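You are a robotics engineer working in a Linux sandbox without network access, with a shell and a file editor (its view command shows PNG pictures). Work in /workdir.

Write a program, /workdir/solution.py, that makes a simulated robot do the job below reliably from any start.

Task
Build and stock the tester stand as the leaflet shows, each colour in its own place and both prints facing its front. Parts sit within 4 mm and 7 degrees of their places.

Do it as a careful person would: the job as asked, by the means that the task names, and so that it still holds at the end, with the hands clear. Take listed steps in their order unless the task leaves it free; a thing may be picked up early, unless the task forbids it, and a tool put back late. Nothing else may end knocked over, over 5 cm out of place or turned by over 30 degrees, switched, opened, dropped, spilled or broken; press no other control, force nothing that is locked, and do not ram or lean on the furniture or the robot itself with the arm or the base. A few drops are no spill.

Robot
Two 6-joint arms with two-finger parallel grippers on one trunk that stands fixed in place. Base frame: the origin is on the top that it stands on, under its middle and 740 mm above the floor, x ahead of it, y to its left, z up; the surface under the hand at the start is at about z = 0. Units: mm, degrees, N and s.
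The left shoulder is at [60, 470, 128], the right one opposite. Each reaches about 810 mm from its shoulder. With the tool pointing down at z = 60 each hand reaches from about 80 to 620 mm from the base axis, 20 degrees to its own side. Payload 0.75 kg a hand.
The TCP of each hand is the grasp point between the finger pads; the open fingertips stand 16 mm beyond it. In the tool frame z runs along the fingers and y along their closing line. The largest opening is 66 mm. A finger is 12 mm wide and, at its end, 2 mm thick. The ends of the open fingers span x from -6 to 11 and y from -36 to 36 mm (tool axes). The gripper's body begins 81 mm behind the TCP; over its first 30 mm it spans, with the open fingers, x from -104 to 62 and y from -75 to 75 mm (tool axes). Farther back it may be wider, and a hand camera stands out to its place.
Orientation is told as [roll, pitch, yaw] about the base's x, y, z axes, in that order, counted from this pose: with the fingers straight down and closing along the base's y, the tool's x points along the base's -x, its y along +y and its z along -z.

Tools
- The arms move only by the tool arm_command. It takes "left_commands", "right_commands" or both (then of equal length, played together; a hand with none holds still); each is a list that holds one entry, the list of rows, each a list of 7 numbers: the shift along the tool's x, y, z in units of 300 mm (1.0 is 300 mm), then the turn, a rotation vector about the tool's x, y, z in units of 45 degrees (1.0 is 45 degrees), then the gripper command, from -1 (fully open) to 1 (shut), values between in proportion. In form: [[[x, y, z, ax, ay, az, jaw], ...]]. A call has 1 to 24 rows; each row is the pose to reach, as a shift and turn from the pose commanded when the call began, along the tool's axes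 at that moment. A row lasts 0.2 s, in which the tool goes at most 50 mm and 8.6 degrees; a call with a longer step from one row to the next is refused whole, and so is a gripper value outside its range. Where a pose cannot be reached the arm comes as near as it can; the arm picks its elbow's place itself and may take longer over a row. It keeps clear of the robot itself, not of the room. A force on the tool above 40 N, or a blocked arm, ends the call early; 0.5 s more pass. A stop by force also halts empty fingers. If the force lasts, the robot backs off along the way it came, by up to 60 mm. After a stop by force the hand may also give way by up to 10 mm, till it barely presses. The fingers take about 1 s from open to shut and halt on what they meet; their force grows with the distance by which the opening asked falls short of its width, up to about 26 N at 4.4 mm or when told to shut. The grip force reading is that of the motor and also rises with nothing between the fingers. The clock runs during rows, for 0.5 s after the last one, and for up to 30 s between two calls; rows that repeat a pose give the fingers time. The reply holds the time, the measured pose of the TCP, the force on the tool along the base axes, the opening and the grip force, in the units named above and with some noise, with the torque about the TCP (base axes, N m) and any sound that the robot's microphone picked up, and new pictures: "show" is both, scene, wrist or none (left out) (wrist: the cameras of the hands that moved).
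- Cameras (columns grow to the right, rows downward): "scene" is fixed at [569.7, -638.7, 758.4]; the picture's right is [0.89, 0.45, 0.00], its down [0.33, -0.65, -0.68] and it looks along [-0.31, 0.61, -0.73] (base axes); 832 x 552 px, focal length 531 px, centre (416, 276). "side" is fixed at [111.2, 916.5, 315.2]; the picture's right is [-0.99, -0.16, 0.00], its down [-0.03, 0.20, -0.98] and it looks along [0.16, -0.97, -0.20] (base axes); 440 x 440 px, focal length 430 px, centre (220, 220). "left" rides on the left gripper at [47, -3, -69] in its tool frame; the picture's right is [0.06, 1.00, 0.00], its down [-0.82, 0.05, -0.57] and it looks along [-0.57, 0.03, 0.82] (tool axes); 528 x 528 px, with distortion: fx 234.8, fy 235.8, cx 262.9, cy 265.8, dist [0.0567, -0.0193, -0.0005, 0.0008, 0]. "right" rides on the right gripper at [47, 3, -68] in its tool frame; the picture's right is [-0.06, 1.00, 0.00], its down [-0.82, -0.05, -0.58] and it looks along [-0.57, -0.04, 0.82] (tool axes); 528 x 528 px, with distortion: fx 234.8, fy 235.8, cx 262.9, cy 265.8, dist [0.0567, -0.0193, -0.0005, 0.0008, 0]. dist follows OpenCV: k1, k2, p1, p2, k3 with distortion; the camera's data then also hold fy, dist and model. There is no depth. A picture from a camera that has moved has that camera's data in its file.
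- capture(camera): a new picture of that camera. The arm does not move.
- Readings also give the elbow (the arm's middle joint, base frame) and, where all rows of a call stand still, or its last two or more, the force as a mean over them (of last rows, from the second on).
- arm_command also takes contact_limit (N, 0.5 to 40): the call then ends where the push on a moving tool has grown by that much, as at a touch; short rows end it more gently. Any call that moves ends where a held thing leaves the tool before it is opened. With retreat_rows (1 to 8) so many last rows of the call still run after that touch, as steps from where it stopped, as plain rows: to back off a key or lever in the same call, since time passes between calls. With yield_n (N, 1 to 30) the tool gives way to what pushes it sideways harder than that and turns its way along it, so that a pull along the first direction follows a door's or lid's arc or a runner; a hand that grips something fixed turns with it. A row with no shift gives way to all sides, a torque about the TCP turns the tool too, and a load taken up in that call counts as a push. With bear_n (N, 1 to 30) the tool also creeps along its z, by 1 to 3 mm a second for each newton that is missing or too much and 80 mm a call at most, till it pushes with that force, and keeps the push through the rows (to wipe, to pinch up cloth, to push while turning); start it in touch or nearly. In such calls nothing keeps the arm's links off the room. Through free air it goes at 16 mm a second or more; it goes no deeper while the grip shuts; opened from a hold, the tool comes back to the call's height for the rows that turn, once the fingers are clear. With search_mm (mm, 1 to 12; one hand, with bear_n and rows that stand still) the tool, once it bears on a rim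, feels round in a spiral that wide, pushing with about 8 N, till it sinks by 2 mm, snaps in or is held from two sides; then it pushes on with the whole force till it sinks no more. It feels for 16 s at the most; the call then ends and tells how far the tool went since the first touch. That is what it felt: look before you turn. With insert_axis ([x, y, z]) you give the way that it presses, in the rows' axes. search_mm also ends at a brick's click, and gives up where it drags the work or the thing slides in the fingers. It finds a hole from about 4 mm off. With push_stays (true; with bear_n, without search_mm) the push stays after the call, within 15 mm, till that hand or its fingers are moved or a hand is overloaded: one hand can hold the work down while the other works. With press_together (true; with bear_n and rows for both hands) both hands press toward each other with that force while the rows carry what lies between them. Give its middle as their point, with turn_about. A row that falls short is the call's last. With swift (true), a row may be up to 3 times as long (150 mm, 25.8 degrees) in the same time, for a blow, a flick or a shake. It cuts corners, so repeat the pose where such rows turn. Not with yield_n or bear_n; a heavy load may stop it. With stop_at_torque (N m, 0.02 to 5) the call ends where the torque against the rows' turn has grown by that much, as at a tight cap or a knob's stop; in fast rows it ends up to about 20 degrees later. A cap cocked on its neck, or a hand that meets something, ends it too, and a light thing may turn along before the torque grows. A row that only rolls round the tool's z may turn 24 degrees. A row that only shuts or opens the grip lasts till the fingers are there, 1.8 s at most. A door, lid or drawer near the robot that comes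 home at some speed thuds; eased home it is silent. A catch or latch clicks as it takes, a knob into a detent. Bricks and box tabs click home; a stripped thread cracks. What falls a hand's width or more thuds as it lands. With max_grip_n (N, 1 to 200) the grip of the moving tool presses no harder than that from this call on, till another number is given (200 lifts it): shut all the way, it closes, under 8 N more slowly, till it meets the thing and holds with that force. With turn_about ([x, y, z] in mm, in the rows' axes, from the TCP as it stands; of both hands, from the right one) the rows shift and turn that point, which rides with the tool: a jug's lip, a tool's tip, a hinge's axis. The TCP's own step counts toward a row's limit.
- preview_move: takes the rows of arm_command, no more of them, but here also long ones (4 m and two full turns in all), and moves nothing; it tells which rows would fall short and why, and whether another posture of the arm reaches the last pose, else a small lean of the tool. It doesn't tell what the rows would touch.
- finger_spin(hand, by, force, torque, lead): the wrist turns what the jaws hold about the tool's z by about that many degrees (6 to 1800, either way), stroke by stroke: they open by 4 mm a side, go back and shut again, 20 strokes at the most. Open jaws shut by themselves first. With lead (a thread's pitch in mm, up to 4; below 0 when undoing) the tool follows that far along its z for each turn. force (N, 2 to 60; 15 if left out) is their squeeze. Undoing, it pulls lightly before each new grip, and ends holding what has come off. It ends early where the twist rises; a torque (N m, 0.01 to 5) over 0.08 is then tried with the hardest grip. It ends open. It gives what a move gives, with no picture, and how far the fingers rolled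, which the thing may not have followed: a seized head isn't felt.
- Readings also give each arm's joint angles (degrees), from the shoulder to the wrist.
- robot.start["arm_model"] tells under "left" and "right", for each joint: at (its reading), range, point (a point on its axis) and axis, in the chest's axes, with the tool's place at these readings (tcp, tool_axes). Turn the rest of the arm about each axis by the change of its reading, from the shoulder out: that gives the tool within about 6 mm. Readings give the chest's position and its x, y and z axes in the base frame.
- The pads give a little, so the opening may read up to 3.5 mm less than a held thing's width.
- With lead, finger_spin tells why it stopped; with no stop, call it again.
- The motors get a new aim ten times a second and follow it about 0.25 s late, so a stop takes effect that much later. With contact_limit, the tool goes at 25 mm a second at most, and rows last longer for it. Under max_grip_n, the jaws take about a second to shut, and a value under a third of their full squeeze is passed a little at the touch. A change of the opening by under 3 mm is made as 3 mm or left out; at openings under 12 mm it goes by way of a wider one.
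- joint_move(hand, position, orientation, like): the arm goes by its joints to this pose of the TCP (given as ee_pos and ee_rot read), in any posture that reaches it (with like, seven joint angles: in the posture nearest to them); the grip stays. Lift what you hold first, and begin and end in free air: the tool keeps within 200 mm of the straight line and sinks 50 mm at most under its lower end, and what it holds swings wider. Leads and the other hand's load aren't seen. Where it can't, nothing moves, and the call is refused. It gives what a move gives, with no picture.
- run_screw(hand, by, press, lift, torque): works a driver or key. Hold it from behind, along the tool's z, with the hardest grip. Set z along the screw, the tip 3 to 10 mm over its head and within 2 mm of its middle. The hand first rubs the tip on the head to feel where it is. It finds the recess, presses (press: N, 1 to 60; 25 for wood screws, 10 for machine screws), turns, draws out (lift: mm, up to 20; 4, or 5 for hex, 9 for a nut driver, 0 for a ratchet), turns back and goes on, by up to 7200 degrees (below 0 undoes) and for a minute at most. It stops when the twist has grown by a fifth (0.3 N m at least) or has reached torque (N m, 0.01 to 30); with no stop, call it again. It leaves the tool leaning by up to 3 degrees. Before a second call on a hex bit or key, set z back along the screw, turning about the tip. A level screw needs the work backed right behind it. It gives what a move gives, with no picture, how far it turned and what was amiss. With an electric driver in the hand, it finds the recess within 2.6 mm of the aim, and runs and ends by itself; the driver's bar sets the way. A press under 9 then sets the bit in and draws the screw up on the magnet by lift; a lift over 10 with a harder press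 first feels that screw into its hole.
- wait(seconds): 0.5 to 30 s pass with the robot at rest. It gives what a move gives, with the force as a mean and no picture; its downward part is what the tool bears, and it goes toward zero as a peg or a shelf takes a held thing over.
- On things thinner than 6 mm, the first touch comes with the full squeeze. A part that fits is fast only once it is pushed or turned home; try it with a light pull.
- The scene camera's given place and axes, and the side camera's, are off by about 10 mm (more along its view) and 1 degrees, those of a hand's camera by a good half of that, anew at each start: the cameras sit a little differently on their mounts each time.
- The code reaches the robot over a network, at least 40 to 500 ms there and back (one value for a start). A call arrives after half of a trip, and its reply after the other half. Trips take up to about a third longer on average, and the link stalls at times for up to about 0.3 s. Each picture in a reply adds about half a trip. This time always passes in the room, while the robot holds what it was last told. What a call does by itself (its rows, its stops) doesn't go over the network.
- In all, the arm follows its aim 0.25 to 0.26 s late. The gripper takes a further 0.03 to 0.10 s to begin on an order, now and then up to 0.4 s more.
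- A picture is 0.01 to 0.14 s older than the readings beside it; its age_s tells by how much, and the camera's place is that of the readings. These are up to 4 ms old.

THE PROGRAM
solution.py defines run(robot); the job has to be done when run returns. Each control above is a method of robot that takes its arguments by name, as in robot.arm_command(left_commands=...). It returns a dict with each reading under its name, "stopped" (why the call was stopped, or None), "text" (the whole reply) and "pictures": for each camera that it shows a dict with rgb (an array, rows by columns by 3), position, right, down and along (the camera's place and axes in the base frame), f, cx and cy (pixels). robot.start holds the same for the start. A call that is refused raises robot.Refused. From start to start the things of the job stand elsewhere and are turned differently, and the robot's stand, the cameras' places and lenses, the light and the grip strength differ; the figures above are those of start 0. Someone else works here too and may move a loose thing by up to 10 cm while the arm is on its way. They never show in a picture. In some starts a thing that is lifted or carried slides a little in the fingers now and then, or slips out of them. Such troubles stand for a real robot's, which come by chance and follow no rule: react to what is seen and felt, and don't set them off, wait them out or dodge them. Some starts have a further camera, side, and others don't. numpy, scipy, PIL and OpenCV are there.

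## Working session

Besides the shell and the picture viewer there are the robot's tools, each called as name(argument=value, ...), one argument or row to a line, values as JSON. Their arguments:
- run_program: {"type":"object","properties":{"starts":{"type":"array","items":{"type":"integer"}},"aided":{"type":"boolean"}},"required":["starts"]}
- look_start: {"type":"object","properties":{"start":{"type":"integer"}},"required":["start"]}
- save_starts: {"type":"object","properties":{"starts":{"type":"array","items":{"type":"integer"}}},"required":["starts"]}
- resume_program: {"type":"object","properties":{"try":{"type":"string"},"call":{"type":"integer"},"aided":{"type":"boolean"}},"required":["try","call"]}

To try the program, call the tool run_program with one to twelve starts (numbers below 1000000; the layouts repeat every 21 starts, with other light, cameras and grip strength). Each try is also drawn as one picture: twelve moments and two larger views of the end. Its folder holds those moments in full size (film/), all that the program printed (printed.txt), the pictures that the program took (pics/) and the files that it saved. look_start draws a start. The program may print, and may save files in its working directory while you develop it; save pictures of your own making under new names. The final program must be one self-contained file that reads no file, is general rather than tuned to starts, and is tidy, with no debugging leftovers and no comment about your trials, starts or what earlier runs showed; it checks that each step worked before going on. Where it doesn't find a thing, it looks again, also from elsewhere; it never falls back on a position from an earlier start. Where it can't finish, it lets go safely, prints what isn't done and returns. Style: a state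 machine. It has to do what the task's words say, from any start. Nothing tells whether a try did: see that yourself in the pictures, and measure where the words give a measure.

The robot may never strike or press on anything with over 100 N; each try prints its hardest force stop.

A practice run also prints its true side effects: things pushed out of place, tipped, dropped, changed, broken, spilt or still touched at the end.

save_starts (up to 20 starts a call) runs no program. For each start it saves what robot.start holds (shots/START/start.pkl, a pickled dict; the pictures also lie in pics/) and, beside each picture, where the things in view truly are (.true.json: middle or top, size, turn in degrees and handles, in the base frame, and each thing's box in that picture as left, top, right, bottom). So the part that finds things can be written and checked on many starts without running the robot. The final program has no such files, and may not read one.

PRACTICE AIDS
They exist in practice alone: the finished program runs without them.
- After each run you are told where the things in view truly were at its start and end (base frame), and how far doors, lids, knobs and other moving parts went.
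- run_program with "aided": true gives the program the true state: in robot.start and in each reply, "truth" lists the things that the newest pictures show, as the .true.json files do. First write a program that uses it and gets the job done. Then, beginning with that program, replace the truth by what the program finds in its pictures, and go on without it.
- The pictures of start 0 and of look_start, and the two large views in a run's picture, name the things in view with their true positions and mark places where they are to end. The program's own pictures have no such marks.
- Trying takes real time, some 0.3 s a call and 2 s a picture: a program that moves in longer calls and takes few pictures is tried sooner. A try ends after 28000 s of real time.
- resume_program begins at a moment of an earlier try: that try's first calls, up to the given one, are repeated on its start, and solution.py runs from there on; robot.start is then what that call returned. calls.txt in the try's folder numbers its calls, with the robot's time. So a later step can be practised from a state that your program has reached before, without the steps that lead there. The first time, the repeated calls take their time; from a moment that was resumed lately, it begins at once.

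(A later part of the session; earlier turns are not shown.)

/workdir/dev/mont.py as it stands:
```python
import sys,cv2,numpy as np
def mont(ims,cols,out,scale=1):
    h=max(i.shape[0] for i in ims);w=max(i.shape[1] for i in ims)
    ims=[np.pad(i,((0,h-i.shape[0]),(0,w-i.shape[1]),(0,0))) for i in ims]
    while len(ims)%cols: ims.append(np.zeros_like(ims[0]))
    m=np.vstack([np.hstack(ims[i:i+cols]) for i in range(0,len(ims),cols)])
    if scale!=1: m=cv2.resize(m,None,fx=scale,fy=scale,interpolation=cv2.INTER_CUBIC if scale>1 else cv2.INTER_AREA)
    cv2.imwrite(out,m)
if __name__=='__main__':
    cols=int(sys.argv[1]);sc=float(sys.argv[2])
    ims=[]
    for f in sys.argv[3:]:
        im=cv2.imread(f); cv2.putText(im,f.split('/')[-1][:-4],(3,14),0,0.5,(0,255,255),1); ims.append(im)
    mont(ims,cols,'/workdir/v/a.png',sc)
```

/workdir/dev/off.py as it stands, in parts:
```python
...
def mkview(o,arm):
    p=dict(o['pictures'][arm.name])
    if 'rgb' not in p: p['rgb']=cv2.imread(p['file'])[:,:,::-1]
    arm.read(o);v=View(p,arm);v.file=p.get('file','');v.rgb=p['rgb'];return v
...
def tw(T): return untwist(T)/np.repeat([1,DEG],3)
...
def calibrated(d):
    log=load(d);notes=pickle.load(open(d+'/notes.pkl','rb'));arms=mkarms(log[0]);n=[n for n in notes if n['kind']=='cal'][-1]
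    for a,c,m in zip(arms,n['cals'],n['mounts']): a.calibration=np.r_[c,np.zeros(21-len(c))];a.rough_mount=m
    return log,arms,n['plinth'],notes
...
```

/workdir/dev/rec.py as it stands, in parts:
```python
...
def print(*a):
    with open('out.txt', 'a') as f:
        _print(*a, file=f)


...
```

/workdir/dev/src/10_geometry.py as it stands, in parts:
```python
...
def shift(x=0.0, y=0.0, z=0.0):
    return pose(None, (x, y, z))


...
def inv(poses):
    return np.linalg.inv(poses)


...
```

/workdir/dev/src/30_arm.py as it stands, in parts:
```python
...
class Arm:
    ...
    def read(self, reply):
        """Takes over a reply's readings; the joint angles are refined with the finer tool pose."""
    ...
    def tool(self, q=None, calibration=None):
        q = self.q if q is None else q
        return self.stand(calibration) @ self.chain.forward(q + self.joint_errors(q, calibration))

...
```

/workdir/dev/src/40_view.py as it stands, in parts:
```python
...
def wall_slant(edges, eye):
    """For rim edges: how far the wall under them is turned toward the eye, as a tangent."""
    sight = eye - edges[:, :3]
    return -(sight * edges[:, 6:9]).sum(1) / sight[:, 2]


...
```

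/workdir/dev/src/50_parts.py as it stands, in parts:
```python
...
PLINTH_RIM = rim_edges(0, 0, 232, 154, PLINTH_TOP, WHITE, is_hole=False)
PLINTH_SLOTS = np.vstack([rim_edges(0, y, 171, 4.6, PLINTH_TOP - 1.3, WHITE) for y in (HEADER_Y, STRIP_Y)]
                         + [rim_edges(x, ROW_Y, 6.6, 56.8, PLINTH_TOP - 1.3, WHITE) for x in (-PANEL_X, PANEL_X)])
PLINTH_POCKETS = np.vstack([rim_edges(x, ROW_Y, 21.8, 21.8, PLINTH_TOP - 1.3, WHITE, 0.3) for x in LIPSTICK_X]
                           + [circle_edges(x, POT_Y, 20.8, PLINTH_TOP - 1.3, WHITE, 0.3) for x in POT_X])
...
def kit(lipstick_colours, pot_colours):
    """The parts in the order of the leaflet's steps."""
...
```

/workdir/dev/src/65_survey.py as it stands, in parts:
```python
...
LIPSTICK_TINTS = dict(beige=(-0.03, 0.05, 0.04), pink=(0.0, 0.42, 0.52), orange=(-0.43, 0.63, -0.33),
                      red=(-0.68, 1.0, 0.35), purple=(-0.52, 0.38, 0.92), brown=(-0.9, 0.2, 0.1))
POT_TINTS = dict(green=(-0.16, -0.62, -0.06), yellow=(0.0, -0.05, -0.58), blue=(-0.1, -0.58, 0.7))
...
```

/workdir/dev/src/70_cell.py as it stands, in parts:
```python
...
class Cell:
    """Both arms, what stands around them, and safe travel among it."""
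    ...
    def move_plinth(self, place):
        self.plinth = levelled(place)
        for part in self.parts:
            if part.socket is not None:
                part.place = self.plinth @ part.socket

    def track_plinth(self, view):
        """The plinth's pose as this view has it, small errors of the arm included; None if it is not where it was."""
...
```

View /workdir/v/a.png

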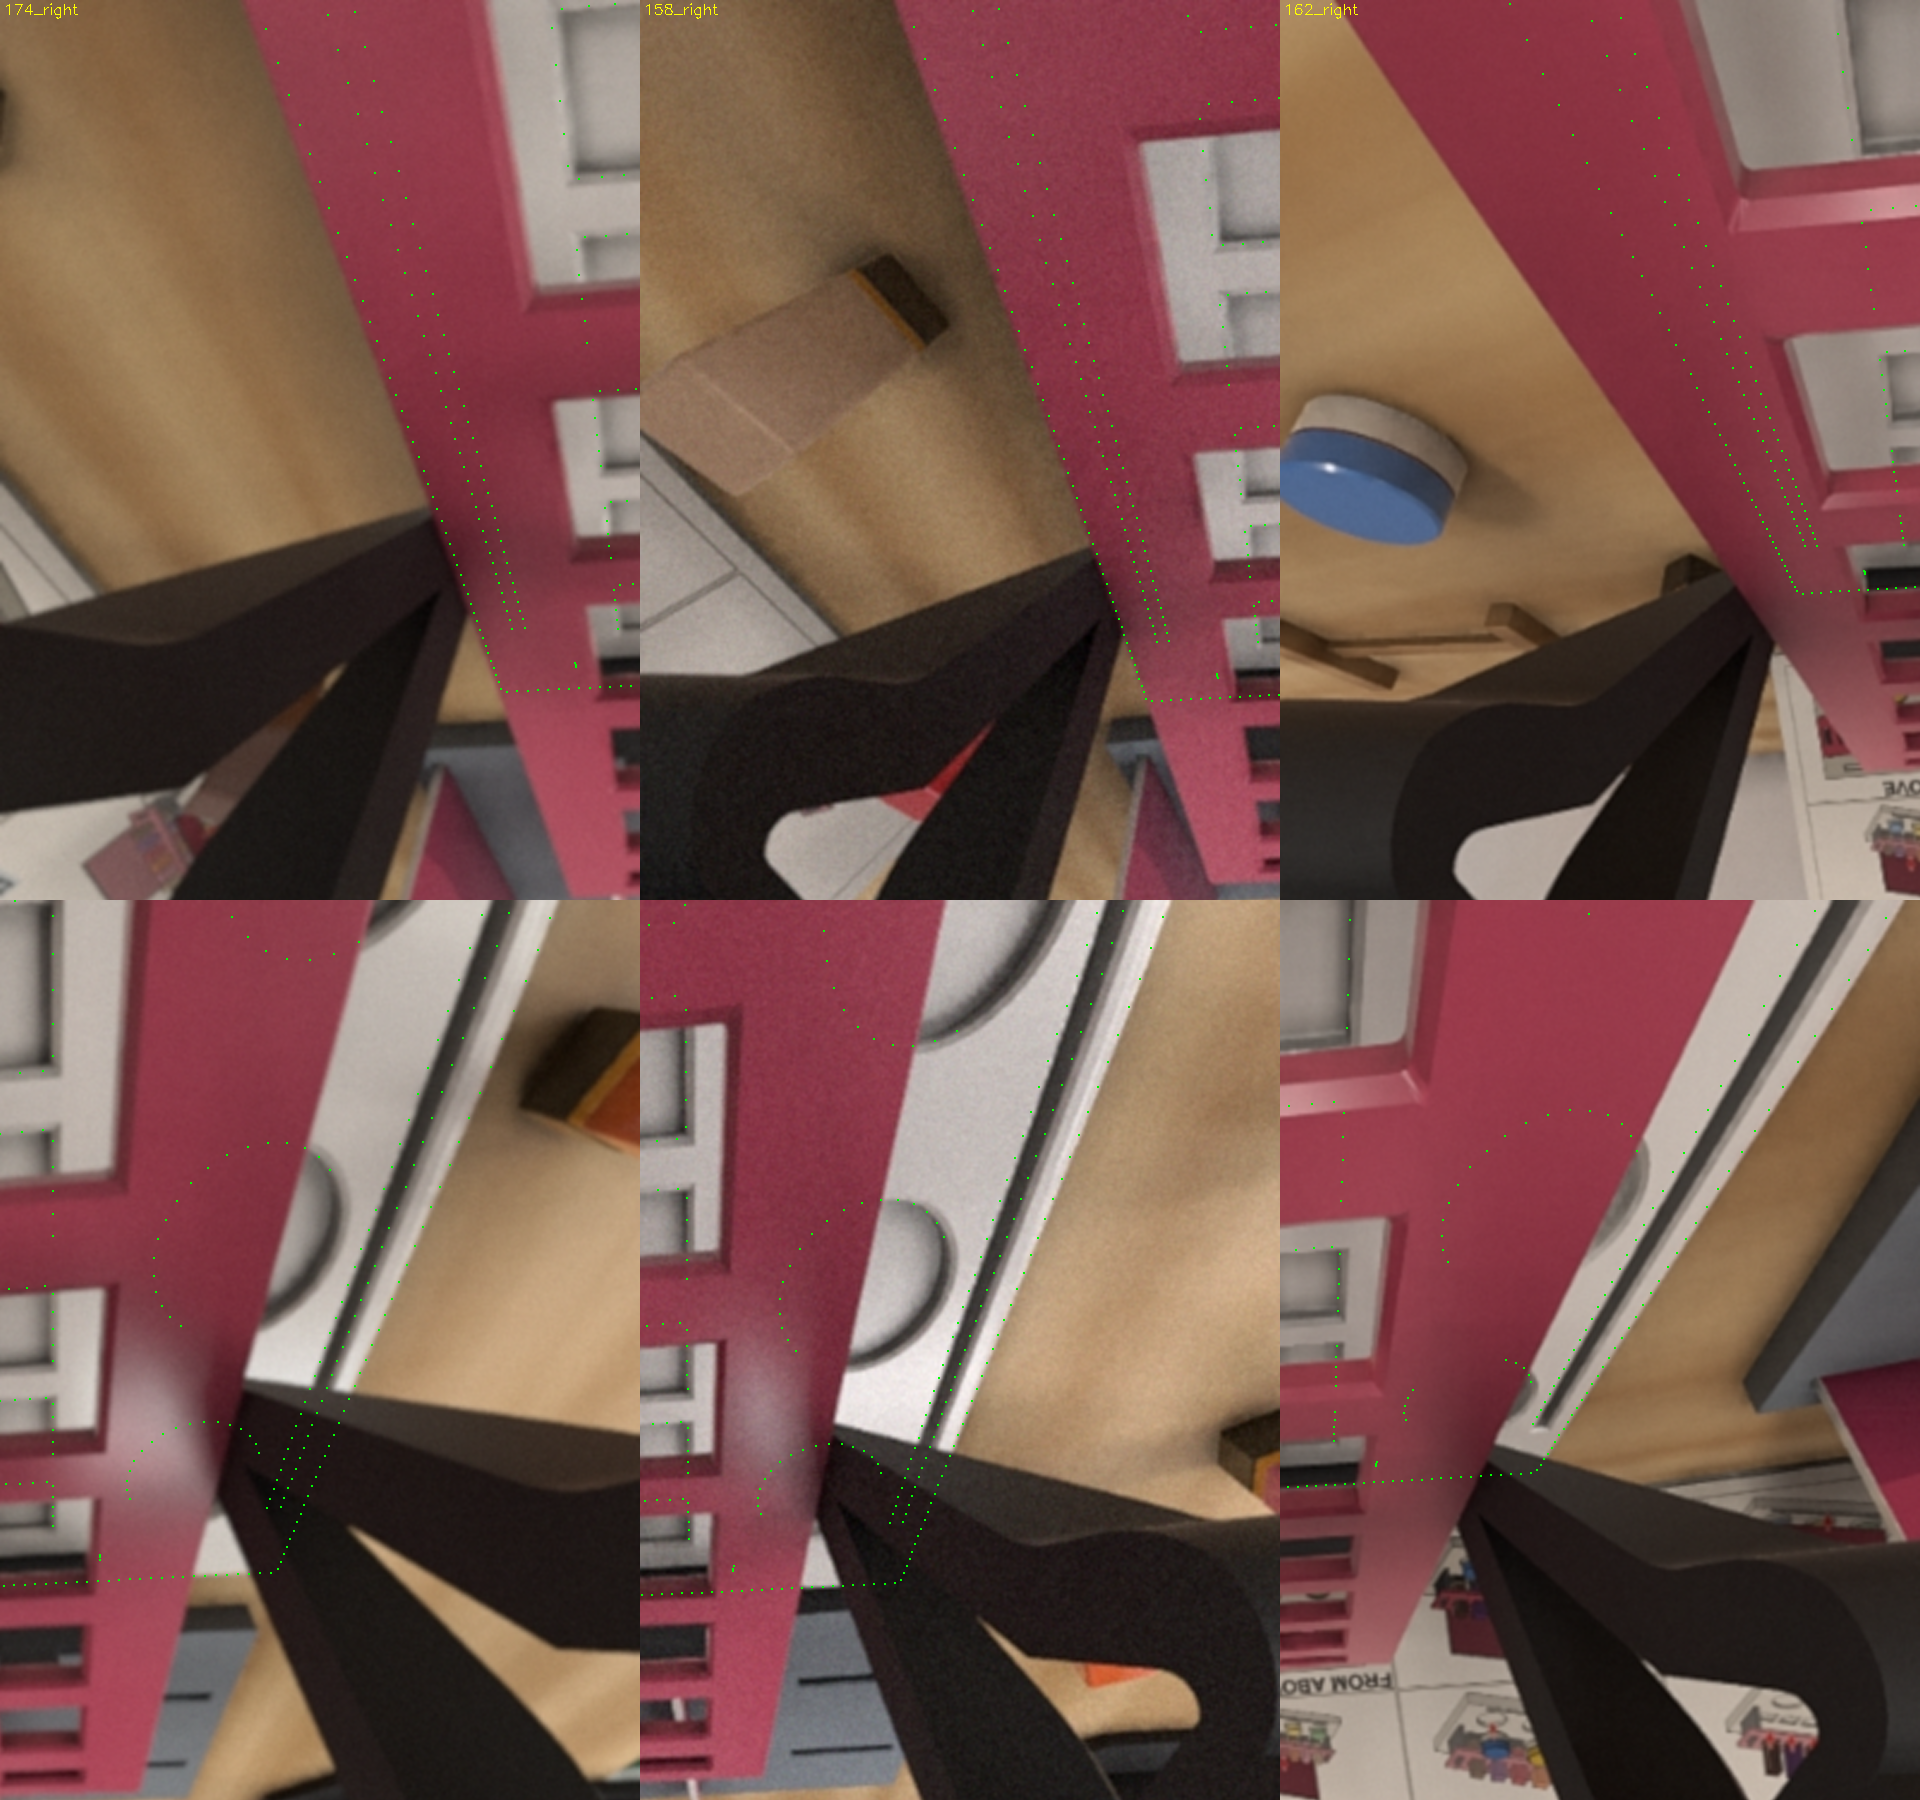

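```bash
cd /workdir && cat > dev/t_a.py <<'EOF'
exec(open('/workdir/dev/off.py').read())
import os
C=[]
for d in sorted(glob.glob('runs/0[12]*_start*')):
    if int(d[5:8])<19 or not os.path.exists(d+'/notes.pkl'): continue
    try: log,arms,pl,notes=calibrated(d)
    except Exception: continue
    for name,k in (('lipstick deck',2),('header card',12),('front strip',13),('second side panel',1),('red lipstick',6),('yellow balm pot',10)):
        ns=[n for n in notes if n['kind']=='plinth' and log[n['at']]['tag']=='align '+name][:2]
        sk=[n for n in notes if n['kind']=='sink' and n['name']==name][:1]
        if len(ns)<2 or not sk: continue
        sk=sk[0];a=arms[sk['arm']=='right'];parts=kit(list(LIPSTICK_TINTS),list(POT_TINTS))[:k+1]
        for p in parts[:k]: p.socket=p.seat
        if k==1: parts[0].socket=shift(-np.sign((inv(ns[1]['fit'])@sk['goal'])[0,3])*104,18,6)
        v=mkview(log[ns[1]['at']],a);parts[k].place=a.tool()@inv(sk['grip']);C.append((name,v,parts,ns[0]['guess'],arms,inv(ns[1]['fit'])@sk['goal']))
def run(label):
    out={}
    for name,v,parts,prior,arms,sock in C:
        c=Cell.__new__(Cell);c.fixtures={};c.arms=arms;c.parts=parts;c.move_plinth(prior);f=c.track_plinth(v)
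        at=shift(*sock[:2,3],sock[2,3]+parts[-1].kind.depth)
        if f is not None: out.setdefault(name,[]).append(tw(inv(prior@at)@f@at))
    print(label)
    for k,r in out.items(): print('   ',k[-8:],len(r),'mean',np.median(r,0)[:5],'std',1.48*np.median(abs(r-np.median(r,0)),0)[:3])
run('now')
def pe(w,far,near,grow):
    def plinth_edges(eye):
        rim = PLINTH_RIM.copy();rim[wall_slant(rim, eye) > 0, 12] = 0.3
        holes = np.vstack([PLINTH_SLOTS, PLINTH_POCKETS]);slant = wall_slant(holes, eye)
        holes[:,:3]+=holes[:,6:9]*(grow*np.minimum(slant+0.25,0))[:,None]
        keep=(slant > near) & (slant < np.where(holes[:, 12] < 1, 0.25, far));holes[holes[:,12]<1,12]=w
        return np.vstack([rim, holes[keep]])
    return plinth_edges
for args in ((0.3,0.7,-0.9,0.7),(0.7,0.7,-0.9,0.7),(0.7,0.35,-0.9,0.7)):
    plinth_edges=pe(*args);run(str(args))
EOF
python3 dev/t_a.py | sed 's/  */ /g'
```

```text
now
 ick deck 30 mean [ 0.01 -1.73 -0.48 0.44 0.01] std [0.43 0.74 0.69]
 der card 26 mean [-0.36 0.24 -0.48 0.08 0.01] std [0.85 0.7 0.73]
 nt strip 23 mean [-0.47 0.08 0.5 -0.21 0.08] std [0.79 0.74 0.9 ]
 de panel 31 mean [ 0.05 0.22 0.16 -0.04 -0.03] std [0.46 0.68 0.29]
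 lipstick 29 mean [-0.07 0.4 -0.07 -0.16 -0.04] std [0.59 1.24 0.31]
 balm pot 27 mean [ 0.03 0.34 0.08 -0. 0.09] std [1.13 0.68 0.26]
(0.3, 0.7, -0.9, 0.7)
 ick deck 30 mean [-0.06 -1.47 -0.6 0.35 -0.02] std [0.34 0.93 0.71]
 der card 26 mean [-0.34 0.23 -0.43 0.1 0. ] std [0.82 0.68 0.75]
 nt strip 23 mean [-0.47 0.08 0.5 -0.21 0.08] std [0.79 0.74 0.9 ]
 de panel 31 mean [ 0.05 0.22 -0.04 -0. -0.02] std [0.42 0.78 0.29]
 lipstick 29 mean [-0.06 0.41 -0.11 -0.14 -0.04] std [0.61 1.25 0.3 ]
 balm pot 27 mean [ 0.09 0.34 0.05 -0.01 0.08] std [1.14 0.75 0.2 ]
(0.7, 0.7, -0.9, 0.7)
 ick deck 30 mean [-0.03 -1.27 -0.38 0.35 -0.02] std [0.4 1.29 0.55]
 der card 26 mean [-0.34 0.23 -0.43 0.1 0. ] std [0.82 0.68 0.75]
 nt strip 23 mean [-0.47 0.08 0.5 -0.21 0.08] std [0.79 0.74 0.9 ]
 de panel 31 mean [ 0.03 0.2 -0.06 0.04 -0.03] std [0.48 0.7 0.33]
 lipstick 29 mean [-0.07 0.39 -0.11 -0.15 -0.03] std [0.6 1.25 0.28]
 balm pot 27 mean [-0.16 0.3 0.03 0.01 0.06] std [1.14 0.68 0.24]
(0.7, 0.35, -0.9, 0.7)
 ick deck 30 mean [-0.03 -1.28 -0.4 0.36 -0.01] std [0.41 1.17 0.49]
 der card 26 mean [-0.37 0.25 -0.43 0.14 -0.01] std [0.91 0.7 0.75]
 nt strip 23 mean [-0.47 0.08 0.5 -0.21 0.08] std [0.79 0.74 0.9 ]
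 de panel 31 mean [ 0.03 0.21 -0.06 0.04 -0.04] std [0.48 0.68 0.3 ]
 lipstick 29 mean [-0.05 0.4 -0.21 -0.1 -0.02] std [0.61 1.24 0.33]
 balm pot 27 mean [-0.16 0.3 0.03 0.01 0.06] std [1.14 0.68 0.24]
```

```bash
cd /workdir && wc -l dev/src/*.py && cat dev/src/80_transfer.py
```

```text
   164 dev/src/10_geometry.py
    78 dev/src/20_chain.py
   204 dev/src/30_arm.py
   269 dev/src/40_view.py
   122 dev/src/45_room.py
   265 dev/src/50_parts.py
   102 dev/src/60_find.py
   193 dev/src/65_survey.py
   167 dev/src/67_fallen.py
   183 dev/src/70_cell.py
   227 dev/src/80_transfer.py
   405 dev/src/90_job.py
  2379 total


# ---------------------------------------------------------------- choosing a grip

STAND_OFF = 45.0


def is_in_stand(cell, place):
    return PLINTH_BLOCK.at(cell.plinth).distance(place[:3, 3] * [1, 1, 0]) <= 0


def lift_for(cell, part, place):
    """How far the part has to be lifted straight up before it is free."""
    return max(28.0, part.seat[2, 3] + part.kind.depth + 12 - place[2, 3] if is_in_stand(cell, place) else 0)


def station_costs(cell, arm, part, place, grips, opening, rise, backing):
    """For each of these grips of the part at this place: how awkward it is, infinite where it can't be had."""
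    tools, skin = place @ grips, hand_skin(opening)
    stations = np.array([tools, shift(z=rise) @ tools, shift(z=-4) @ tools, tools @ shift(z=-backing)])
    costs = np.full(len(tools), np.inf)
    usable = arm.reaches(stations.reshape(-1, 4, 4)).reshape(4, -1).all(0)
    if usable.any():
        q = arm.joints(stations[:, usable].reshape(-1, 4, 4)).reshape(4, -1, 6)
        room = np.min([arm_clearance(arm, angles, skin, cell.obstacles(None, (part,))) for angles in q[[0, 3]]]
                      + [clearance(tools[usable], skin[skin[:, 2] < -55], part.solids(place))], 0)
        q = q / DEG
        excess = [45 - q[..., 2].min(0), 35 - q[..., 4].min(0), abs(q[0, :, 5]) - 150, 3 * (q[0, :, 1] - 61), 6 * (5 - room)]
        costs[usable] = np.where(room > -0.6, ((np.maximum(0, excess) / 12) ** 2).sum(0) + (q[0, :, 3] / 45) ** 2, np.inf)
    return costs


class Transfer:
    """One trip of a part: how awkward it is, the arm, its hold and grip, and the goal; its socket if that is in the stand."""

    def __init__(self, cost=np.inf, arm=None, hold=None, grip=None, goal=None, socket=None):
        self.cost, self.arm, self.hold, self.grip, self.goal, self.socket = cost, arm, hold, grip, goal, socket


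def best_transfer(cell, part, start, goal):
    """The least awkward way to take the part from the start to the goal."""
    kind, best = part.kind, Transfer()
    for hold, arm in itertools.product(kind.holds, cell.arms):
        if hold.costs.min() > best.cost:
            continue
        taking = station_costs(cell, arm, part, start, hold.grips, hold.taking, lift_for(cell, part, start), STAND_OFF)
        if np.isfinite(taking).any():
            leaving = station_costs(cell, arm, part, goal, hold.grips, hold.leaving, kind.depth + 12, 20)
            costs = hold.costs + taking + np.array([leaving[hold.turned(angle)] for angle in kind.symmetries])
            turning, grip = np.unravel_index(costs.argmin(), costs.shape)
            if costs.min() < best.cost:
                turned = goal @ turn(z=kind.symmetries[turning])
                socket = inv(cell.plinth) @ turned if is_in_stand(cell, goal) else None
                best = Transfer(costs.min(), arm, hold, hold.grips[grip], turned, socket)
    return best


def free_spots(cell, part, near):
    """Places on the table with room all round for the part, the nearest first."""
    points = ground_grid((80, 441), (-340, 301), 10, 40).reshape(-1, 3)
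    room = np.min([solid.distance(points) for solid in cell.occluders((part,))], 0)
    points = points[room > 45 + norm(part.kind.solids[0].half[:2])]
    return [planar(*point[:2]) for point in sorted(points, key=lambda point: norm(point - near))]


def halfway_stops(cell, part):
    """Halfway stops where the part can be left, to be taken up again with another grip or by the other hand.

    Each comes with the goal that follows it and with what the detour costs.
    """
    seat, spots = cell.plinth @ part.seat, free_spots(cell, part, (part.place[:3, 3] + cell.plinth[:3, 3]) / 2)
    slots = [cell.plinth @ other.seat for other in cell.parts
             if other.kind is part.kind is PANEL and other is not part and other.socket is None and part.socket is None]
    for stop in spots[:24:2] if part.kind in (POT, LIPSTICK) else slots:
        yield stop, seat, 6
    if part.place[2, 2] < 0.8 and part.kind in (PANEL, LIPSTICK):
        body = part.kind.solids[0]
        flat = flattened(part, part.place)
        flat = shift(*body.half[0] * UP - (flat @ body.place)[:3, 3]) @ flat
        for spot, yaw in itertools.product(spots[:15:3], range(0, 360, 45)):
            for goal in [seat] + slots if part.kind is PANEL else [spot]:
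                yield spot @ turn(z=yaw) @ flat, goal, 6 if goal is seat else 20


def plan_transfer(cell, part):
    """The next trip of the part: to its seat, or to a halfway stop if that is much handier."""
    best = best_transfer(cell, part, part.place, cell.plinth @ part.seat)
    # A lipstick that lies is better stood up first, since the hand that has picked it up sees little of the deck.
    least = best.cost + 30 * (part.kind is LIPSTICK and part.place[2, 2] < 0.5)
    for stop, goal, penalty in halfway_stops(cell, part) if least > 14 else ():
        first = best_transfer(cell, part, part.place, stop) if penalty < least else Transfer()
        if first.cost + penalty < least:
            cost = first.cost + penalty + best_transfer(cell, part, first.goal, goal).cost
            if cost < least:
                best, least = first, cost
    return best


# ---------------------------------------------------------------- putting a part in

def slid_grip(view, arm, may_have_pivoted):
    """The grip after what the picture shows of how the part has slid, or pivoted, between the pads."""
    match = find_in_hand(view, arm, (0, -3, 3, 6, 9, 12), (0, -6, 6, -12, 12, -18, 18) if may_have_pivoted else (0,))
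    if match.clarity < CLEAR:
        return arm.grip
    change = untwist(arm.grip @ match.place)
    shares = np.full(6, 1.0 if norm(change[3:]) > 3 * DEG or (may_have_pivoted and norm(change[:2]) > 2.5) else arm.held.kind.sway)
    shares[2] = abs(change[2]) > 2.5
    return inv(twist(shares * change)) @ arm.grip


def measured_grip(view, arm):
    """The grip on a part that was taken up from where it had fallen, and may sit between the pads in any way."""
    mount, pads = arm.mount(), arm.grip @ shift(*PINCH)
    covariance = moved(spread((3, 0.3, 3), (2, 6, 2)), pads) + moved(spread(0.15, 0.1), arm.grip @ mount)
    steps = list(itertools.product((0, -5, 5), (0, -5, 5), (0, -10, 10)))
    matches = [match_edges(view, mount, arm.held.edges, inv(pads @ shift(x, 0, z) @ turn(y=pivot) @ shift(*-PINCH)), covariance, (6, 4, 3, 2))
               for x, z, pivot in steps]
    best = max(zip(matches, steps), key=lambda pair: pair[0].clarity - 0.002 * norm(pair[1]))[0]
    return inv(best.place) if best.clarity > CLEAR else arm.grip


def set_down(arm, goal):
    """Lowers the hand from above this pose till the held part, or a fingertip beside it, bears on the table."""
    goal = shift(z=max(0, 1 - apply(goal, hand_skin(arm.width)[:, :3])[:, 2].min())) @ goal
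    arm.glide(shift(z=8) @ goal)
    arm.settle(shift(z=8) @ goal, PINCH, 3.0, 2.0, 1.0, 3)
    arm.touch_down(goal)


def put_aside(cell, arm):
    """Leaves a part that the hand still holds on a free spot of the table."""
    if not arm.holds():
        arm.held = None
        return
    part, tool = arm.held, arm.tool()
    points = apply(arm.held_place(), part.kind.skin)
    foot = np.r_[points[:, :2].mean(0), points[:, 2].min()]
    hovers = cell.free(arm, np.array([shift(*spot[:3, 3] - foot + 25 * UP) @ tool for spot in free_spots(cell, part, foot)]), 5)
    if len(hovers):
        cell.travel(arm, arm.joints(hovers[0]))
        set_down(arm, shift(z=-25) @ hovers[0])
    part.place, arm.held = arm.held_place(), None
    arm.set_opening(min(arm.width + 10, Arm.OPEN))
    arm.glide(arm.tool() @ shift(z=-STAND_OFF), is_free=False)


def leading_corner(arm):
    """The end at which a held card goes in first, and that corner of it in the tool's frame."""
    side = -1 if arm.grip[0, 3] > 15 else 1
    return side, apply(inv(arm.grip), (side * arm.held.kind.solids[0].half[0], 0, 0))


def card_pose(arm, goal, overshoot, tilt):
    """The held card's pose with its leading corner so far beyond its place, and with this share of its entering tilt."""
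    side, kind = leading_corner(arm)[0], arm.held.kind
    return goal @ shift(x=side * overshoot) @ kind.cocked(side, 0.7 * tilt * kind.depth)


def hook_in(arm, goal):
    """Dips a corner of the held card into its slot, draws it against the slot's end and levels the card there."""
    corner, level = leading_corner(arm)[1], 0.55 * arm.held.kind.depth
    arm.lower_by_shoulder(corner, apply(inv(goal) @ arm.tool(), corner)[2] - level)
    for overshoot, tilt in ((3.0, 1), (2.0, 0)):
        arm.glide(shift(z=level) @ card_pose(arm, goal, overshoot, tilt) @ arm.grip, 2, rest=2, is_free=False)


def sink(arm, goal, mouth):
    """Pushes the held part gently down into its place. Returns how far it has stayed above the bottom.

    The goal is its pose at the bottom; the mouth is the same pose as the opening at the top has it.
    """
    kind = arm.held.kind
    reach = max(kind.solids[0].half[:2])

    def offset():
        return untwist(inv(goal) @ arm.held_place())

    if isinstance(kind, Card):
        hook_in(arm, goal)
        mouth = card_pose(arm, goal, 2.0, 0)
    else:
        arm.lower_by_shoulder(inv(arm.grip)[:3, 3], offset()[2] - max(kind.depth - 6.5, 0))
    stalls, before = 0, np.inf
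    for _ in range(30):
        left = offset()[2]
        stalls = stalls + 1 if before - left < 1.5 else 0
        has_entered, before = left < kind.depth - 3.5, left
        if stalls > (0 if left < 2.2 else 4 if has_entered else 3):
            break
        line = twist(np.clip((left - 5) / (kind.depth - 5), 0, 1) * untwist(inv(goal) @ mouth))
        if has_entered and stalls:
            line = shift(*np.clip(0.5 * (offset()[:2] - line[:2, 3]), -1, 1)) @ line
        push = min(9, max(5, left + 3.5)) + 1.5 * stalls if has_entered else 6
        target = shift(z=left - push) @ goal @ line
        if stalls:
            radius = 0.5 + 0.5 * stalls
            swing = 0 if kind is POT else min(radius / reach / DEG, 1.5)
            wiggle = [planar(radius * np.cos(angle), radius * np.sin(angle), swing * np.sin(1.5 * angle))
                      for angle in np.arange(1, 7) * np.pi / 3 + stalls]
            arm.follow(arm.joints(target @ np.array(wiggle + [np.eye(4)]) @ arm.grip), rest=1, is_free=False)
        else:
            arm.glide(target @ arm.grip, 5, rest=1, is_free=False)
    return offset()[2]


def find_seated(view, part, place, occluders):
    """Fits a part that should sit at this place, but may have stayed above it, wholly or with one end."""
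    kind, covariance = part.kind, spread((0.8, 0.8, 3.0), (1.5, 1.5, 2))
    matches = [match_edges(view, view.camera, part.edges, place, covariance, (5, 3, 2, 2), occluders, start=shift(z=height) @ place)
               for height in (0, 5, 10)]
    matches += [match_edges(view, view.camera, part.edges, place @ kind.cocked(side, kind.depth), covariance, (5, 3, 2, 2), occluders)
                for side in (-1, 1) if kind not in (LIPSTICK, POT)]
    return max(matches, key=lambda match: match.clarity - 0.008 * abs(match.place[2, 3] - place[2, 3]))


def seat_miss(cell, view, part, socket):
    """The twist from the socket to where the view shows the part, or None if it does not show it clearly."""
    plinth = cell.track_plinth(view)
    if plinth is None:
        return None
    match = find_seated(view, part, plinth @ socket, cell.occluders((part,), with_plinth=False))
    return untwist(inv(plinth @ socket) @ match.place) if match.clarity > CLEAR - 0.04 and match.count > 15 else None


def sits_right(miss):
    return miss is not None and norm(miss[:2]) < 3.5 and abs(miss[2]) < 3.2 and norm(miss[3:]) < 5.5 * DEG
```

```bash
cd /workdir && cat dev/src/90_job.py
```

```text
# ---------------------------------------------------------------- the job

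class State(enum.Enum):
    CALIBRATE = enum.auto()
    READ_LEAFLET = enum.auto()
    SURVEY = enum.auto()
    CHOOSE = enum.auto()
    SEARCH = enum.auto()
    APPROACH = enum.auto()
    GRASP = enum.auto()
    CARRY = enum.auto()
    FIND_STAND = enum.auto()
    ALIGN = enum.auto()
    INSERT = enum.auto()
    RELEASE = enum.auto()
    VERIFY = enum.auto()
    RECOVER = enum.auto()
    INSPECT = enum.auto()
    FINISH = enum.auto()
    END = enum.auto()


SURVEY_SPOTS = dict(right=[(400, -130), (440, -270), (420, -420), (280, -400), (260, -250), (240, -90), (80, -110), (60, -270)],
                    left=[(70, 130), (210, 230), (340, 230), (400, 90)])
SEARCH_OFFSETS = ((0, 0), (-170, 0), (0, -170), (0, 170), (170, 0))
ALL_ROUND = np.array([0, 180, 90, 270, 45, 225, 135, 315])
MOST_SETBACKS = 8


def area_around(point, radius):
    return tuple((max(low, middle - radius), min(high, middle + radius)) for (low, high), middle in zip(TABLE, point))


class Job:
    """The state machine: each state has a method of its name, which returns the next state."""

    def __init__(self, robot):
        self.robot, self.cell = robot, Cell(robot)
        self.views = []
        self.part = self.transfer = None
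        self.is_grip_sure = True
        self.setbacks = self.rounds = self.insertions = 0
        self.goal = self.mouth = None

    def run(self):
        state = State.CALIBRATE
        while state is not State.END:
            try:
                state = getattr(self, state.name.lower())()
            except (Setback, self.robot.Refused) as setback:
                print("%s: %s" % (state.name.lower().replace("_", " "), setback))
                state = self.after_setback(state)

    def after_setback(self, state):
        counter = self.part or self
        counter.setbacks += 1
        if counter.setbacks > MOST_SETBACKS:
            return State.FINISH
        return State.RECOVER if self.part else state

    # ------------------------------------------------------------ getting to know the scene

    def calibrate(self):
        for arm in self.cell.arms:
            arm.take_control()
        self.cell.find_mounts()
        self.views = self.cell.calibrate()
        return State.READ_LEAFLET

    def read_leaflet(self):
        """Finds the leaflet and reads from it which colour goes where."""
        cell = self.cell
        for x, y in ((500, -120), (500, -240), (500, 0), (470, 120), (470, -60), (530, -180)):
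            arm = cell.arms[y < 60]
            cell.park(cell.other(arm))
            view = cell.view_of(arm, (x, y, 50), (280, 320), attitudes((-20, 0, 20), (-25, -10)))
            match = view and find_leaflet(view)
            if match and match.clarity > 0.6:
                lipsticks = read_colours(view, match.place, LIPSTICK_X, ROW_Y, LIPSTICK_TINTS)
                pots = read_colours(view, match.place, POT_X, POT_Y, POT_TINTS)
                if lipsticks and pots:
                    cell.fixtures["leaflet"] = [solid.at(levelled(match.place)) for solid in LEAFLET_SOLIDS]
                    cell.parts = kit(lipsticks, pots)
                    self.views.append(view)
                    return State.SURVEY
        raise Setback("the leaflet is not to be read")

    def survey(self):
        """Looks over the table, from other sides in each further round, till all parts are found."""
        cell = self.cell
        yaw = (0, 50, -50, 100, -100)[self.rounds % 5]
        self.rounds += 1
        for arm in reversed(cell.arms):
            cell.park(cell.other(arm))
            for spot in SURVEY_SPOTS[arm.name]:
                for steps in ((0,), (-12, 0, 12), (-25, 0, 25)):
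                    view = cell.view_of(arm, (*spot, 0), (330,), attitudes(yaw + 1.5 * np.array(steps), steps, steps))
                    if view:
                        self.views.append(view)
                        break
        self.locate_parts()
        missing = [part.name for part in cell.parts if part.place is None]
        if missing:
            self.views = self.views[-30:]
            raise Setback("not found yet: " + ", ".join(missing))
        del cell.fixtures["unseen parts"]
        self.views = []
        self.order_panels()
        return State.CHOOSE

    def locate_parts(self):
        """Looks in the views so far for the parts whose places are not known yet."""
        cell, views = self.cell, self.views
        parts = [part for part in cell.parts if part.place is None]
        if any(part.name in RACK_PLACES for part in parts):
            self.locate_rack([part for part in parts if part.name in RACK_PLACES])
        for part in parts:
            if part.kind is DECK:
                part.place = find_deck(views, cell.occluders(), TABLE)
                if part.place is not None:
                    cell.fixtures["rest"] = [solid.at(part.place) for solid in REST_SOLIDS]
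        # The beige lipstick looks much like the table, so it is looked for when the others no longer mislead.
        for part in sorted(parts, key=lambda part: (part.kind is LIPSTICK, part.colour == "beige")):
            if part.kind in (POT, LIPSTICK):
                part.place = (find_pot if part.kind is POT else find_lipstick)(views, part, cell.occluders(), TABLE)

    def locate_rack(self, parts):
        cell = self.cell
        rack = find_rack(self.views, cell.occluders())
        if rack is not None:
            cell.fixtures["rack"] = [RACK_BLOCK.at(rack)]
            for part in parts:
                part.place = rack @ RACK_PLACES[part.name]
            for part in parts:
                if isinstance(part.kind, Card):
                    part.place = with_print_in_front(self.views, part, cell.occluders((part,)))
                part.home = part.place

    def order_panels(self):
        """The seat that is harder to reach is filled first, so that the other can serve as a halfway stop."""
        cell = self.cell
        first, second = cell.parts[:2]
        costs = [best_transfer(cell, first, first.place, cell.plinth @ part.seat).cost for part in (first, second)]
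        if costs[1] > costs[0]:
            first.seat, second.seat = second.seat, first.seat

    # ------------------------------------------------------------ taking a part

    def choose(self):
        """Takes on the leaflet's next step and plans how to do it."""
        self.transfer = None
        self.part = next((part for part in self.cell.parts if not part.is_seated), None)
        if self.part is None:
            return State.INSPECT
        if self.part.place is None:
            return State.SEARCH
        transfer = plan_transfer(self.cell, self.part)
        if transfer.arm is None:
            self.lose_track()
            raise Setback("no grip takes the %s to its seat" % self.part.name)
        self.transfer, self.insertions = transfer, 0
        return State.APPROACH

    def lose_track(self, point=None):
        part = self.part
        part.last_seen = (part.solids()[0].place[:3, 3] if point is None else point) * [1, 1, 0]
        part.place = part.socket = None

    def search(self):
        """Looks for a part that is not where it was: first near there, then farther off."""
        cell, part = self.cell, self.part
        size = part.kind.solids[0].half.max()
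        cell.fixtures["unseen parts"] = [UNSEEN_PARTS[0], block(300, 300, 0, 2 * min(size, 85), *part.last_seen[:2])]
        stations = [] if part.home is None else [part.home]
        for offset in SEARCH_OFFSETS:
            spot = part.last_seen + (*offset, 0)
            for _ in range(2):
                views = cell.views_around(spot, 4, np.array([240, 300]) + size / 2, ALL_ROUND + 37 * part.setbacks, (-10, 5))
                place = find_lost(views, part, stations, cell.occluders((part,)), area_around(spot, 130 + size))
                if place is None or place[2, 2] > 0.999 or norm(part.solids(place)[0].place[:2, 3] - spot[:2]) < 50:
                    break
                spot = part.solids(place)[0].place[:3, 3]
            if place is not None:
                part.place = place
                del cell.fixtures["unseen parts"]
                return State.CHOOSE
        raise Setback("the %s is not to be found" % part.name)

    def approach(self):
        """Brings the open fingers round the part, aiming anew by a picture at each stage."""
        cell, part = self.cell, self.part
        arm, hold, grip = self.transfer.arm, self.transfer.hold, self.transfer.grip
        cell.park(cell.other(arm))
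        arm.opening = hold.taking
        cell.travel(arm, arm.joints(part.place @ grip @ shift(z=-STAND_OFF - 10)))
        self.sight_part(3.0, (10, 7, 5, 3, 2, 2))
        for backing in (36 if part.kind is PANEL else 26, 5 if hold.is_shallow else 0):
            goal = part.place @ grip @ shift(z=-backing)
            arm.glide(goal)
            arm.settle(goal, PINCH, 1.2, 2.0, 1.0, 5)
            moved_by = self.sight_part(1.0, (5, 3, 2, 2))
        if moved_by > 1.5:
            arm.settle(part.place @ grip @ shift(z=-backing), PINCH, 1.2, 2.0, 1.0, 5)
        if hold.is_shallow:
            arm.touch_down(part.place @ grip)
        return State.GRASP

    def sight_part(self, slack, reaches):
        """Checks in a new picture that the part is still there, and corrects its place. Returns by how much."""
        part, arm = self.part, self.transfer.arm
        view = arm.look()
        covariance = leeway(view.camera, part.place, slack, slack, (0.5, 0.2))
        # A part that lies may mirror the lamps, and then shows other contrasts than it does upright.
        models = [part.edges] + [lambda eye: without_contrast(part.edges(eye))] * bool(part.place[2, 2] < 0.8)
        for model in models:
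            match = match_edges(view, view.camera, model, part.place, covariance, reaches, self.cell.obstacles(arm, (part,)))
            if match.clarity > CLEAR - 0.04:
                break
        else:
            self.lose_track()
            raise Setback("the %s is not where it was" % part.name)
        before = part.place
        part.place = levelled(match.place @ inv(before)) @ before
        part.place[:2, 3] = match.place[:2, 3]
        return norm(part.place[:2, 3] - before[:2, 3])

    def grasp(self):
        part, arm, grip = self.part, self.transfer.arm, self.transfer.grip
        arm.set_opening(0, 7)
        if abs(arm.gap + 1.2 - self.transfer.hold.width) > 2.2:
            self.lose_track()
            raise Setback("the fingers have not closed on the %s" % part.name)
        # The pads centre the part between them, but do not shift it along their faces.
        miss = untwist(inv(part.place @ grip @ shift(*PINCH)) @ arm.tool() @ shift(*PINCH)) * [1, 0, 1, 0, 1, 0]
        arm.held, arm.width = part, self.transfer.hold.width
        arm.grip = grip @ shift(*PINCH) @ twist(miss) @ shift(*-PINCH)
        part.socket = None
        self.is_grip_sure = part.place[2, 2] > 0.999 and not self.transfer.hold.is_shallow
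        arm.glide(shift(z=lift_for(self.cell, part, part.place)) @ arm.tool(), is_free=False)
        return State.CARRY

    # ------------------------------------------------------------ putting it in

    def carry(self):
        cell, transfer, arm = self.cell, self.transfer, self.transfer.arm
        self.goal = self.mouth = transfer.goal if transfer.socket is None else cell.plinth @ transfer.socket
        cell.travel(arm, arm.joints(shift(z=self.part.kind.depth + 24) @ self.goal @ arm.grip))
        return State.INSERT if transfer.socket is None else State.ALIGN

    def find_stand(self):
        """Looks for the plinth where it has been moved to."""
        cell, arm = self.cell, self.transfer.arm
        cell.fixtures["unseen parts"] = [block(500, 500, 0, 145 if self.part.kind is STRIP else 95).at(cell.plinth)]
        cell.park(arm)
        views = cell.views_around(cell.plinth[:3, 3], 3, (310, 360), ALL_ROUND + 37 * self.part.setbacks)
        hidden = [solid for part in cell.parts if part.socket is None and part is not arm.held for solid in part.solids()]
        place = find_stand(views, cell.stand_edges, hidden, area_around(cell.plinth[:3, 3], 300))
        del cell.fixtures["unseen parts"]
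        if place is None:
            raise Setback("the plinth is not to be found")
        cell.move_plinth(place)
        cell.park(cell.other(arm))
        return State.CARRY if arm.held else State.CHOOSE

    def align(self):
        """Brings the part just above its opening, aiming anew by a picture at each stage."""
        cell, part, arm = self.cell, self.part, self.transfer.arm
        for is_first in (True, False):
            view = arm.look()
            if is_first:
                self.correct_grip(view)
            part.place = arm.held_place()
            plinth = cell.track_plinth(view)
            if plinth is None:
                part.setbacks += 1
                return State.FIND_STAND if part.setbacks <= MOST_SETBACKS else State.FINISH
            self.goal = plinth @ self.transfer.socket
            self.mouth = self.through_deck(view, plinth) if part.kind is LIPSTICK else self.goal
            foot = inv(arm.grip)[:3, 3]
            if isinstance(part.kind, Card):
                self.mouth, foot = card_pose(arm, self.goal, -4.5, 1), leading_corner(arm)[1]
            hover = arm.tool(arm.raised_by_shoulder(arm.joints(shift(z=part.kind.depth - 1) @ self.mouth @ arm.grip), foot, 8))
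            if is_first:
                arm.glide(shift(z=8) @ hover)
                arm.glide(hover)
                arm.settle(hover, foot, 1.5, 2.0, 0.8, 4)
            else:
                arm.settle(hover, foot, 0.6, 2.0, 0.45, 10)
        return State.INSERT

    def correct_grip(self, view):
        """Takes over what the picture shows of how the part sits between the pads."""
        arm = self.transfer.arm
        if self.is_grip_sure:
            arm.grip = slid_grip(view, arm, self.insertions > 0)
        else:
            arm.grip = measured_grip(view, arm)

    def through_deck(self, view, plinth):
        """The goal as the deck's hole has it; the deck has some play on its tabs."""
        deck = next(part for part in self.cell.parts if part.kind is DECK)
        match = match_edges(view, view.camera, deck.edges, plinth @ deck.socket, spread((1.0, 0.7, 0.5), (0.5, 0.3, 0.4)),
                            (6, 4, 3, 2, 2), [solid for part in self.cell.parts if part is not deck for solid in part.solids()])
        place = match.place if match.clarity > CLEAR else plinth @ deck.socket
        nominal = min((deck.seat @ turn(z=angle) for angle in DECK.symmetries), key=lambda seat: abs(seat - deck.socket).sum())
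        return place @ inv(nominal) @ self.transfer.socket

    def insert(self):
        part, arm = self.part, self.transfer.arm
        if self.transfer.socket is None:
            self.correct_grip(arm.look())
            set_down(arm, self.goal @ arm.grip)
            return State.RELEASE
        self.insertions += 1
        left = sink(arm, self.goal, self.mouth)
        if left > part.kind.shortfall:
            raise Setback("the %s has stopped %.0f mm above its seat" % (part.name, left))
        return State.RELEASE

    def release(self):
        part, arm = self.part, self.transfer.arm
        arm.relax()
        part.place = self.goal.copy()
        if self.transfer.socket is None:
            part.place[:2, 3] = arm.held_place()[:2, 3]
        arm.held = None
        arm.set_opening(self.transfer.hold.leaving, 6)
        arm.glide(arm.tool() @ shift(z=-STAND_OFF), is_free=False)
        return State.CHOOSE if self.transfer.socket is None else State.VERIFY

    def verify(self):
        self.check_seat(self.transfer.arm, self.transfer.socket)
        return State.CHOOSE

    def check_seat(self, arm, socket):
        """Makes sure by pictures that the part sits in its socket; if it does not, notes where it is instead."""
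        cell, part = self.cell, self.part
        misses = []
        for view in cell.side_views(arm, part, 3):
            miss = seat_miss(cell, view, part, socket)
            if sits_right(miss):
                part.socket = socket @ planar(miss[0], miss[1], miss[5] / DEG)
                part.place = cell.plinth @ part.socket
                return
            misses += [] if miss is None else [miss]
        self.transfer = part.socket = None
        if not misses:
            self.lose_track()
            raise Setback("the %s is not to be seen in its seat" % part.name)
        part.place = cell.plinth @ socket @ twist(np.median(misses, 0))
        raise Setback("the %s does not sit right" % part.name)

    # ------------------------------------------------------------ setbacks and the end

    def recover(self):
        """Gets the hand clear, and goes on from where things really are."""
        part = self.part
        if self.transfer is None:
            return State.CHOOSE
        arm = self.transfer.arm
        if arm.holds():
            arm.relax()
            top = self.goal[2, 3] + part.kind.depth + 20 if self.goal is not None else 0
            arm.glide(shift(z=np.clip(top - arm.held_place()[2, 3], 5, 80)) @ arm.tool(), is_free=False)
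            return State.CARRY
        if arm.held is not None:
            # It has dropped out a moment before the arm could stop, so a little way back toward where it came from.
            before, now = (part.solids(place)[0].place[:3, 3] for place in (part.place, arm.held_place()))
            arm.held = None
            self.lose_track(now + (before - now) * min(1, 60 / (norm(before - now) + 1e-9)))
        arm.set_opening(self.transfer.hold.leaving)
        backed = arm.tool() @ shift(z=-STAND_OFF)
        arm.glide(backed if arm.reaches(backed) else shift(z=30) @ arm.tool(), is_free=False)
        return State.CHOOSE

    def inspect(self):
        """Looks the whole stand over, in case a later step has disturbed an earlier one."""
        cell = self.cell
        views = cell.views_around(apply(cell.plinth, (0, 0, 50)), 2, (260, 310), yaw_of(cell.plinth) + np.array([60, 120, 90, 20, 160]), (-40, -25))
        for part in cell.parts:
            if not any(sits_right(seat_miss(cell, view, part, part.socket)) for view in views):
                self.part = part
                arm = min(cell.arms, key=lambda arm: norm(arm.chain.shoulder - part.place[:3, 3]))
                cell.park(cell.other(arm))
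                self.check_seat(arm, part.socket)
        return State.FINISH

    def finish(self):
        """Sets down what is still held, takes the hands away and tells what is not done."""
        cell = self.cell
        for arm in cell.arms:
            for step in (put_aside, Cell.park):
                try:
                    step(cell, arm)
                except (Setback, self.robot.Refused) as setback:
                    print("finish: %s" % setback)
        undone = [part.name for part in cell.parts if not part.is_seated] if cell.parts else ["the whole stand"]
        print("Not done: %s." % ", ".join(undone) if undone else "The tester stand is built and stocked.")
        return State.END


def run(robot):
    Job(robot).run()
```

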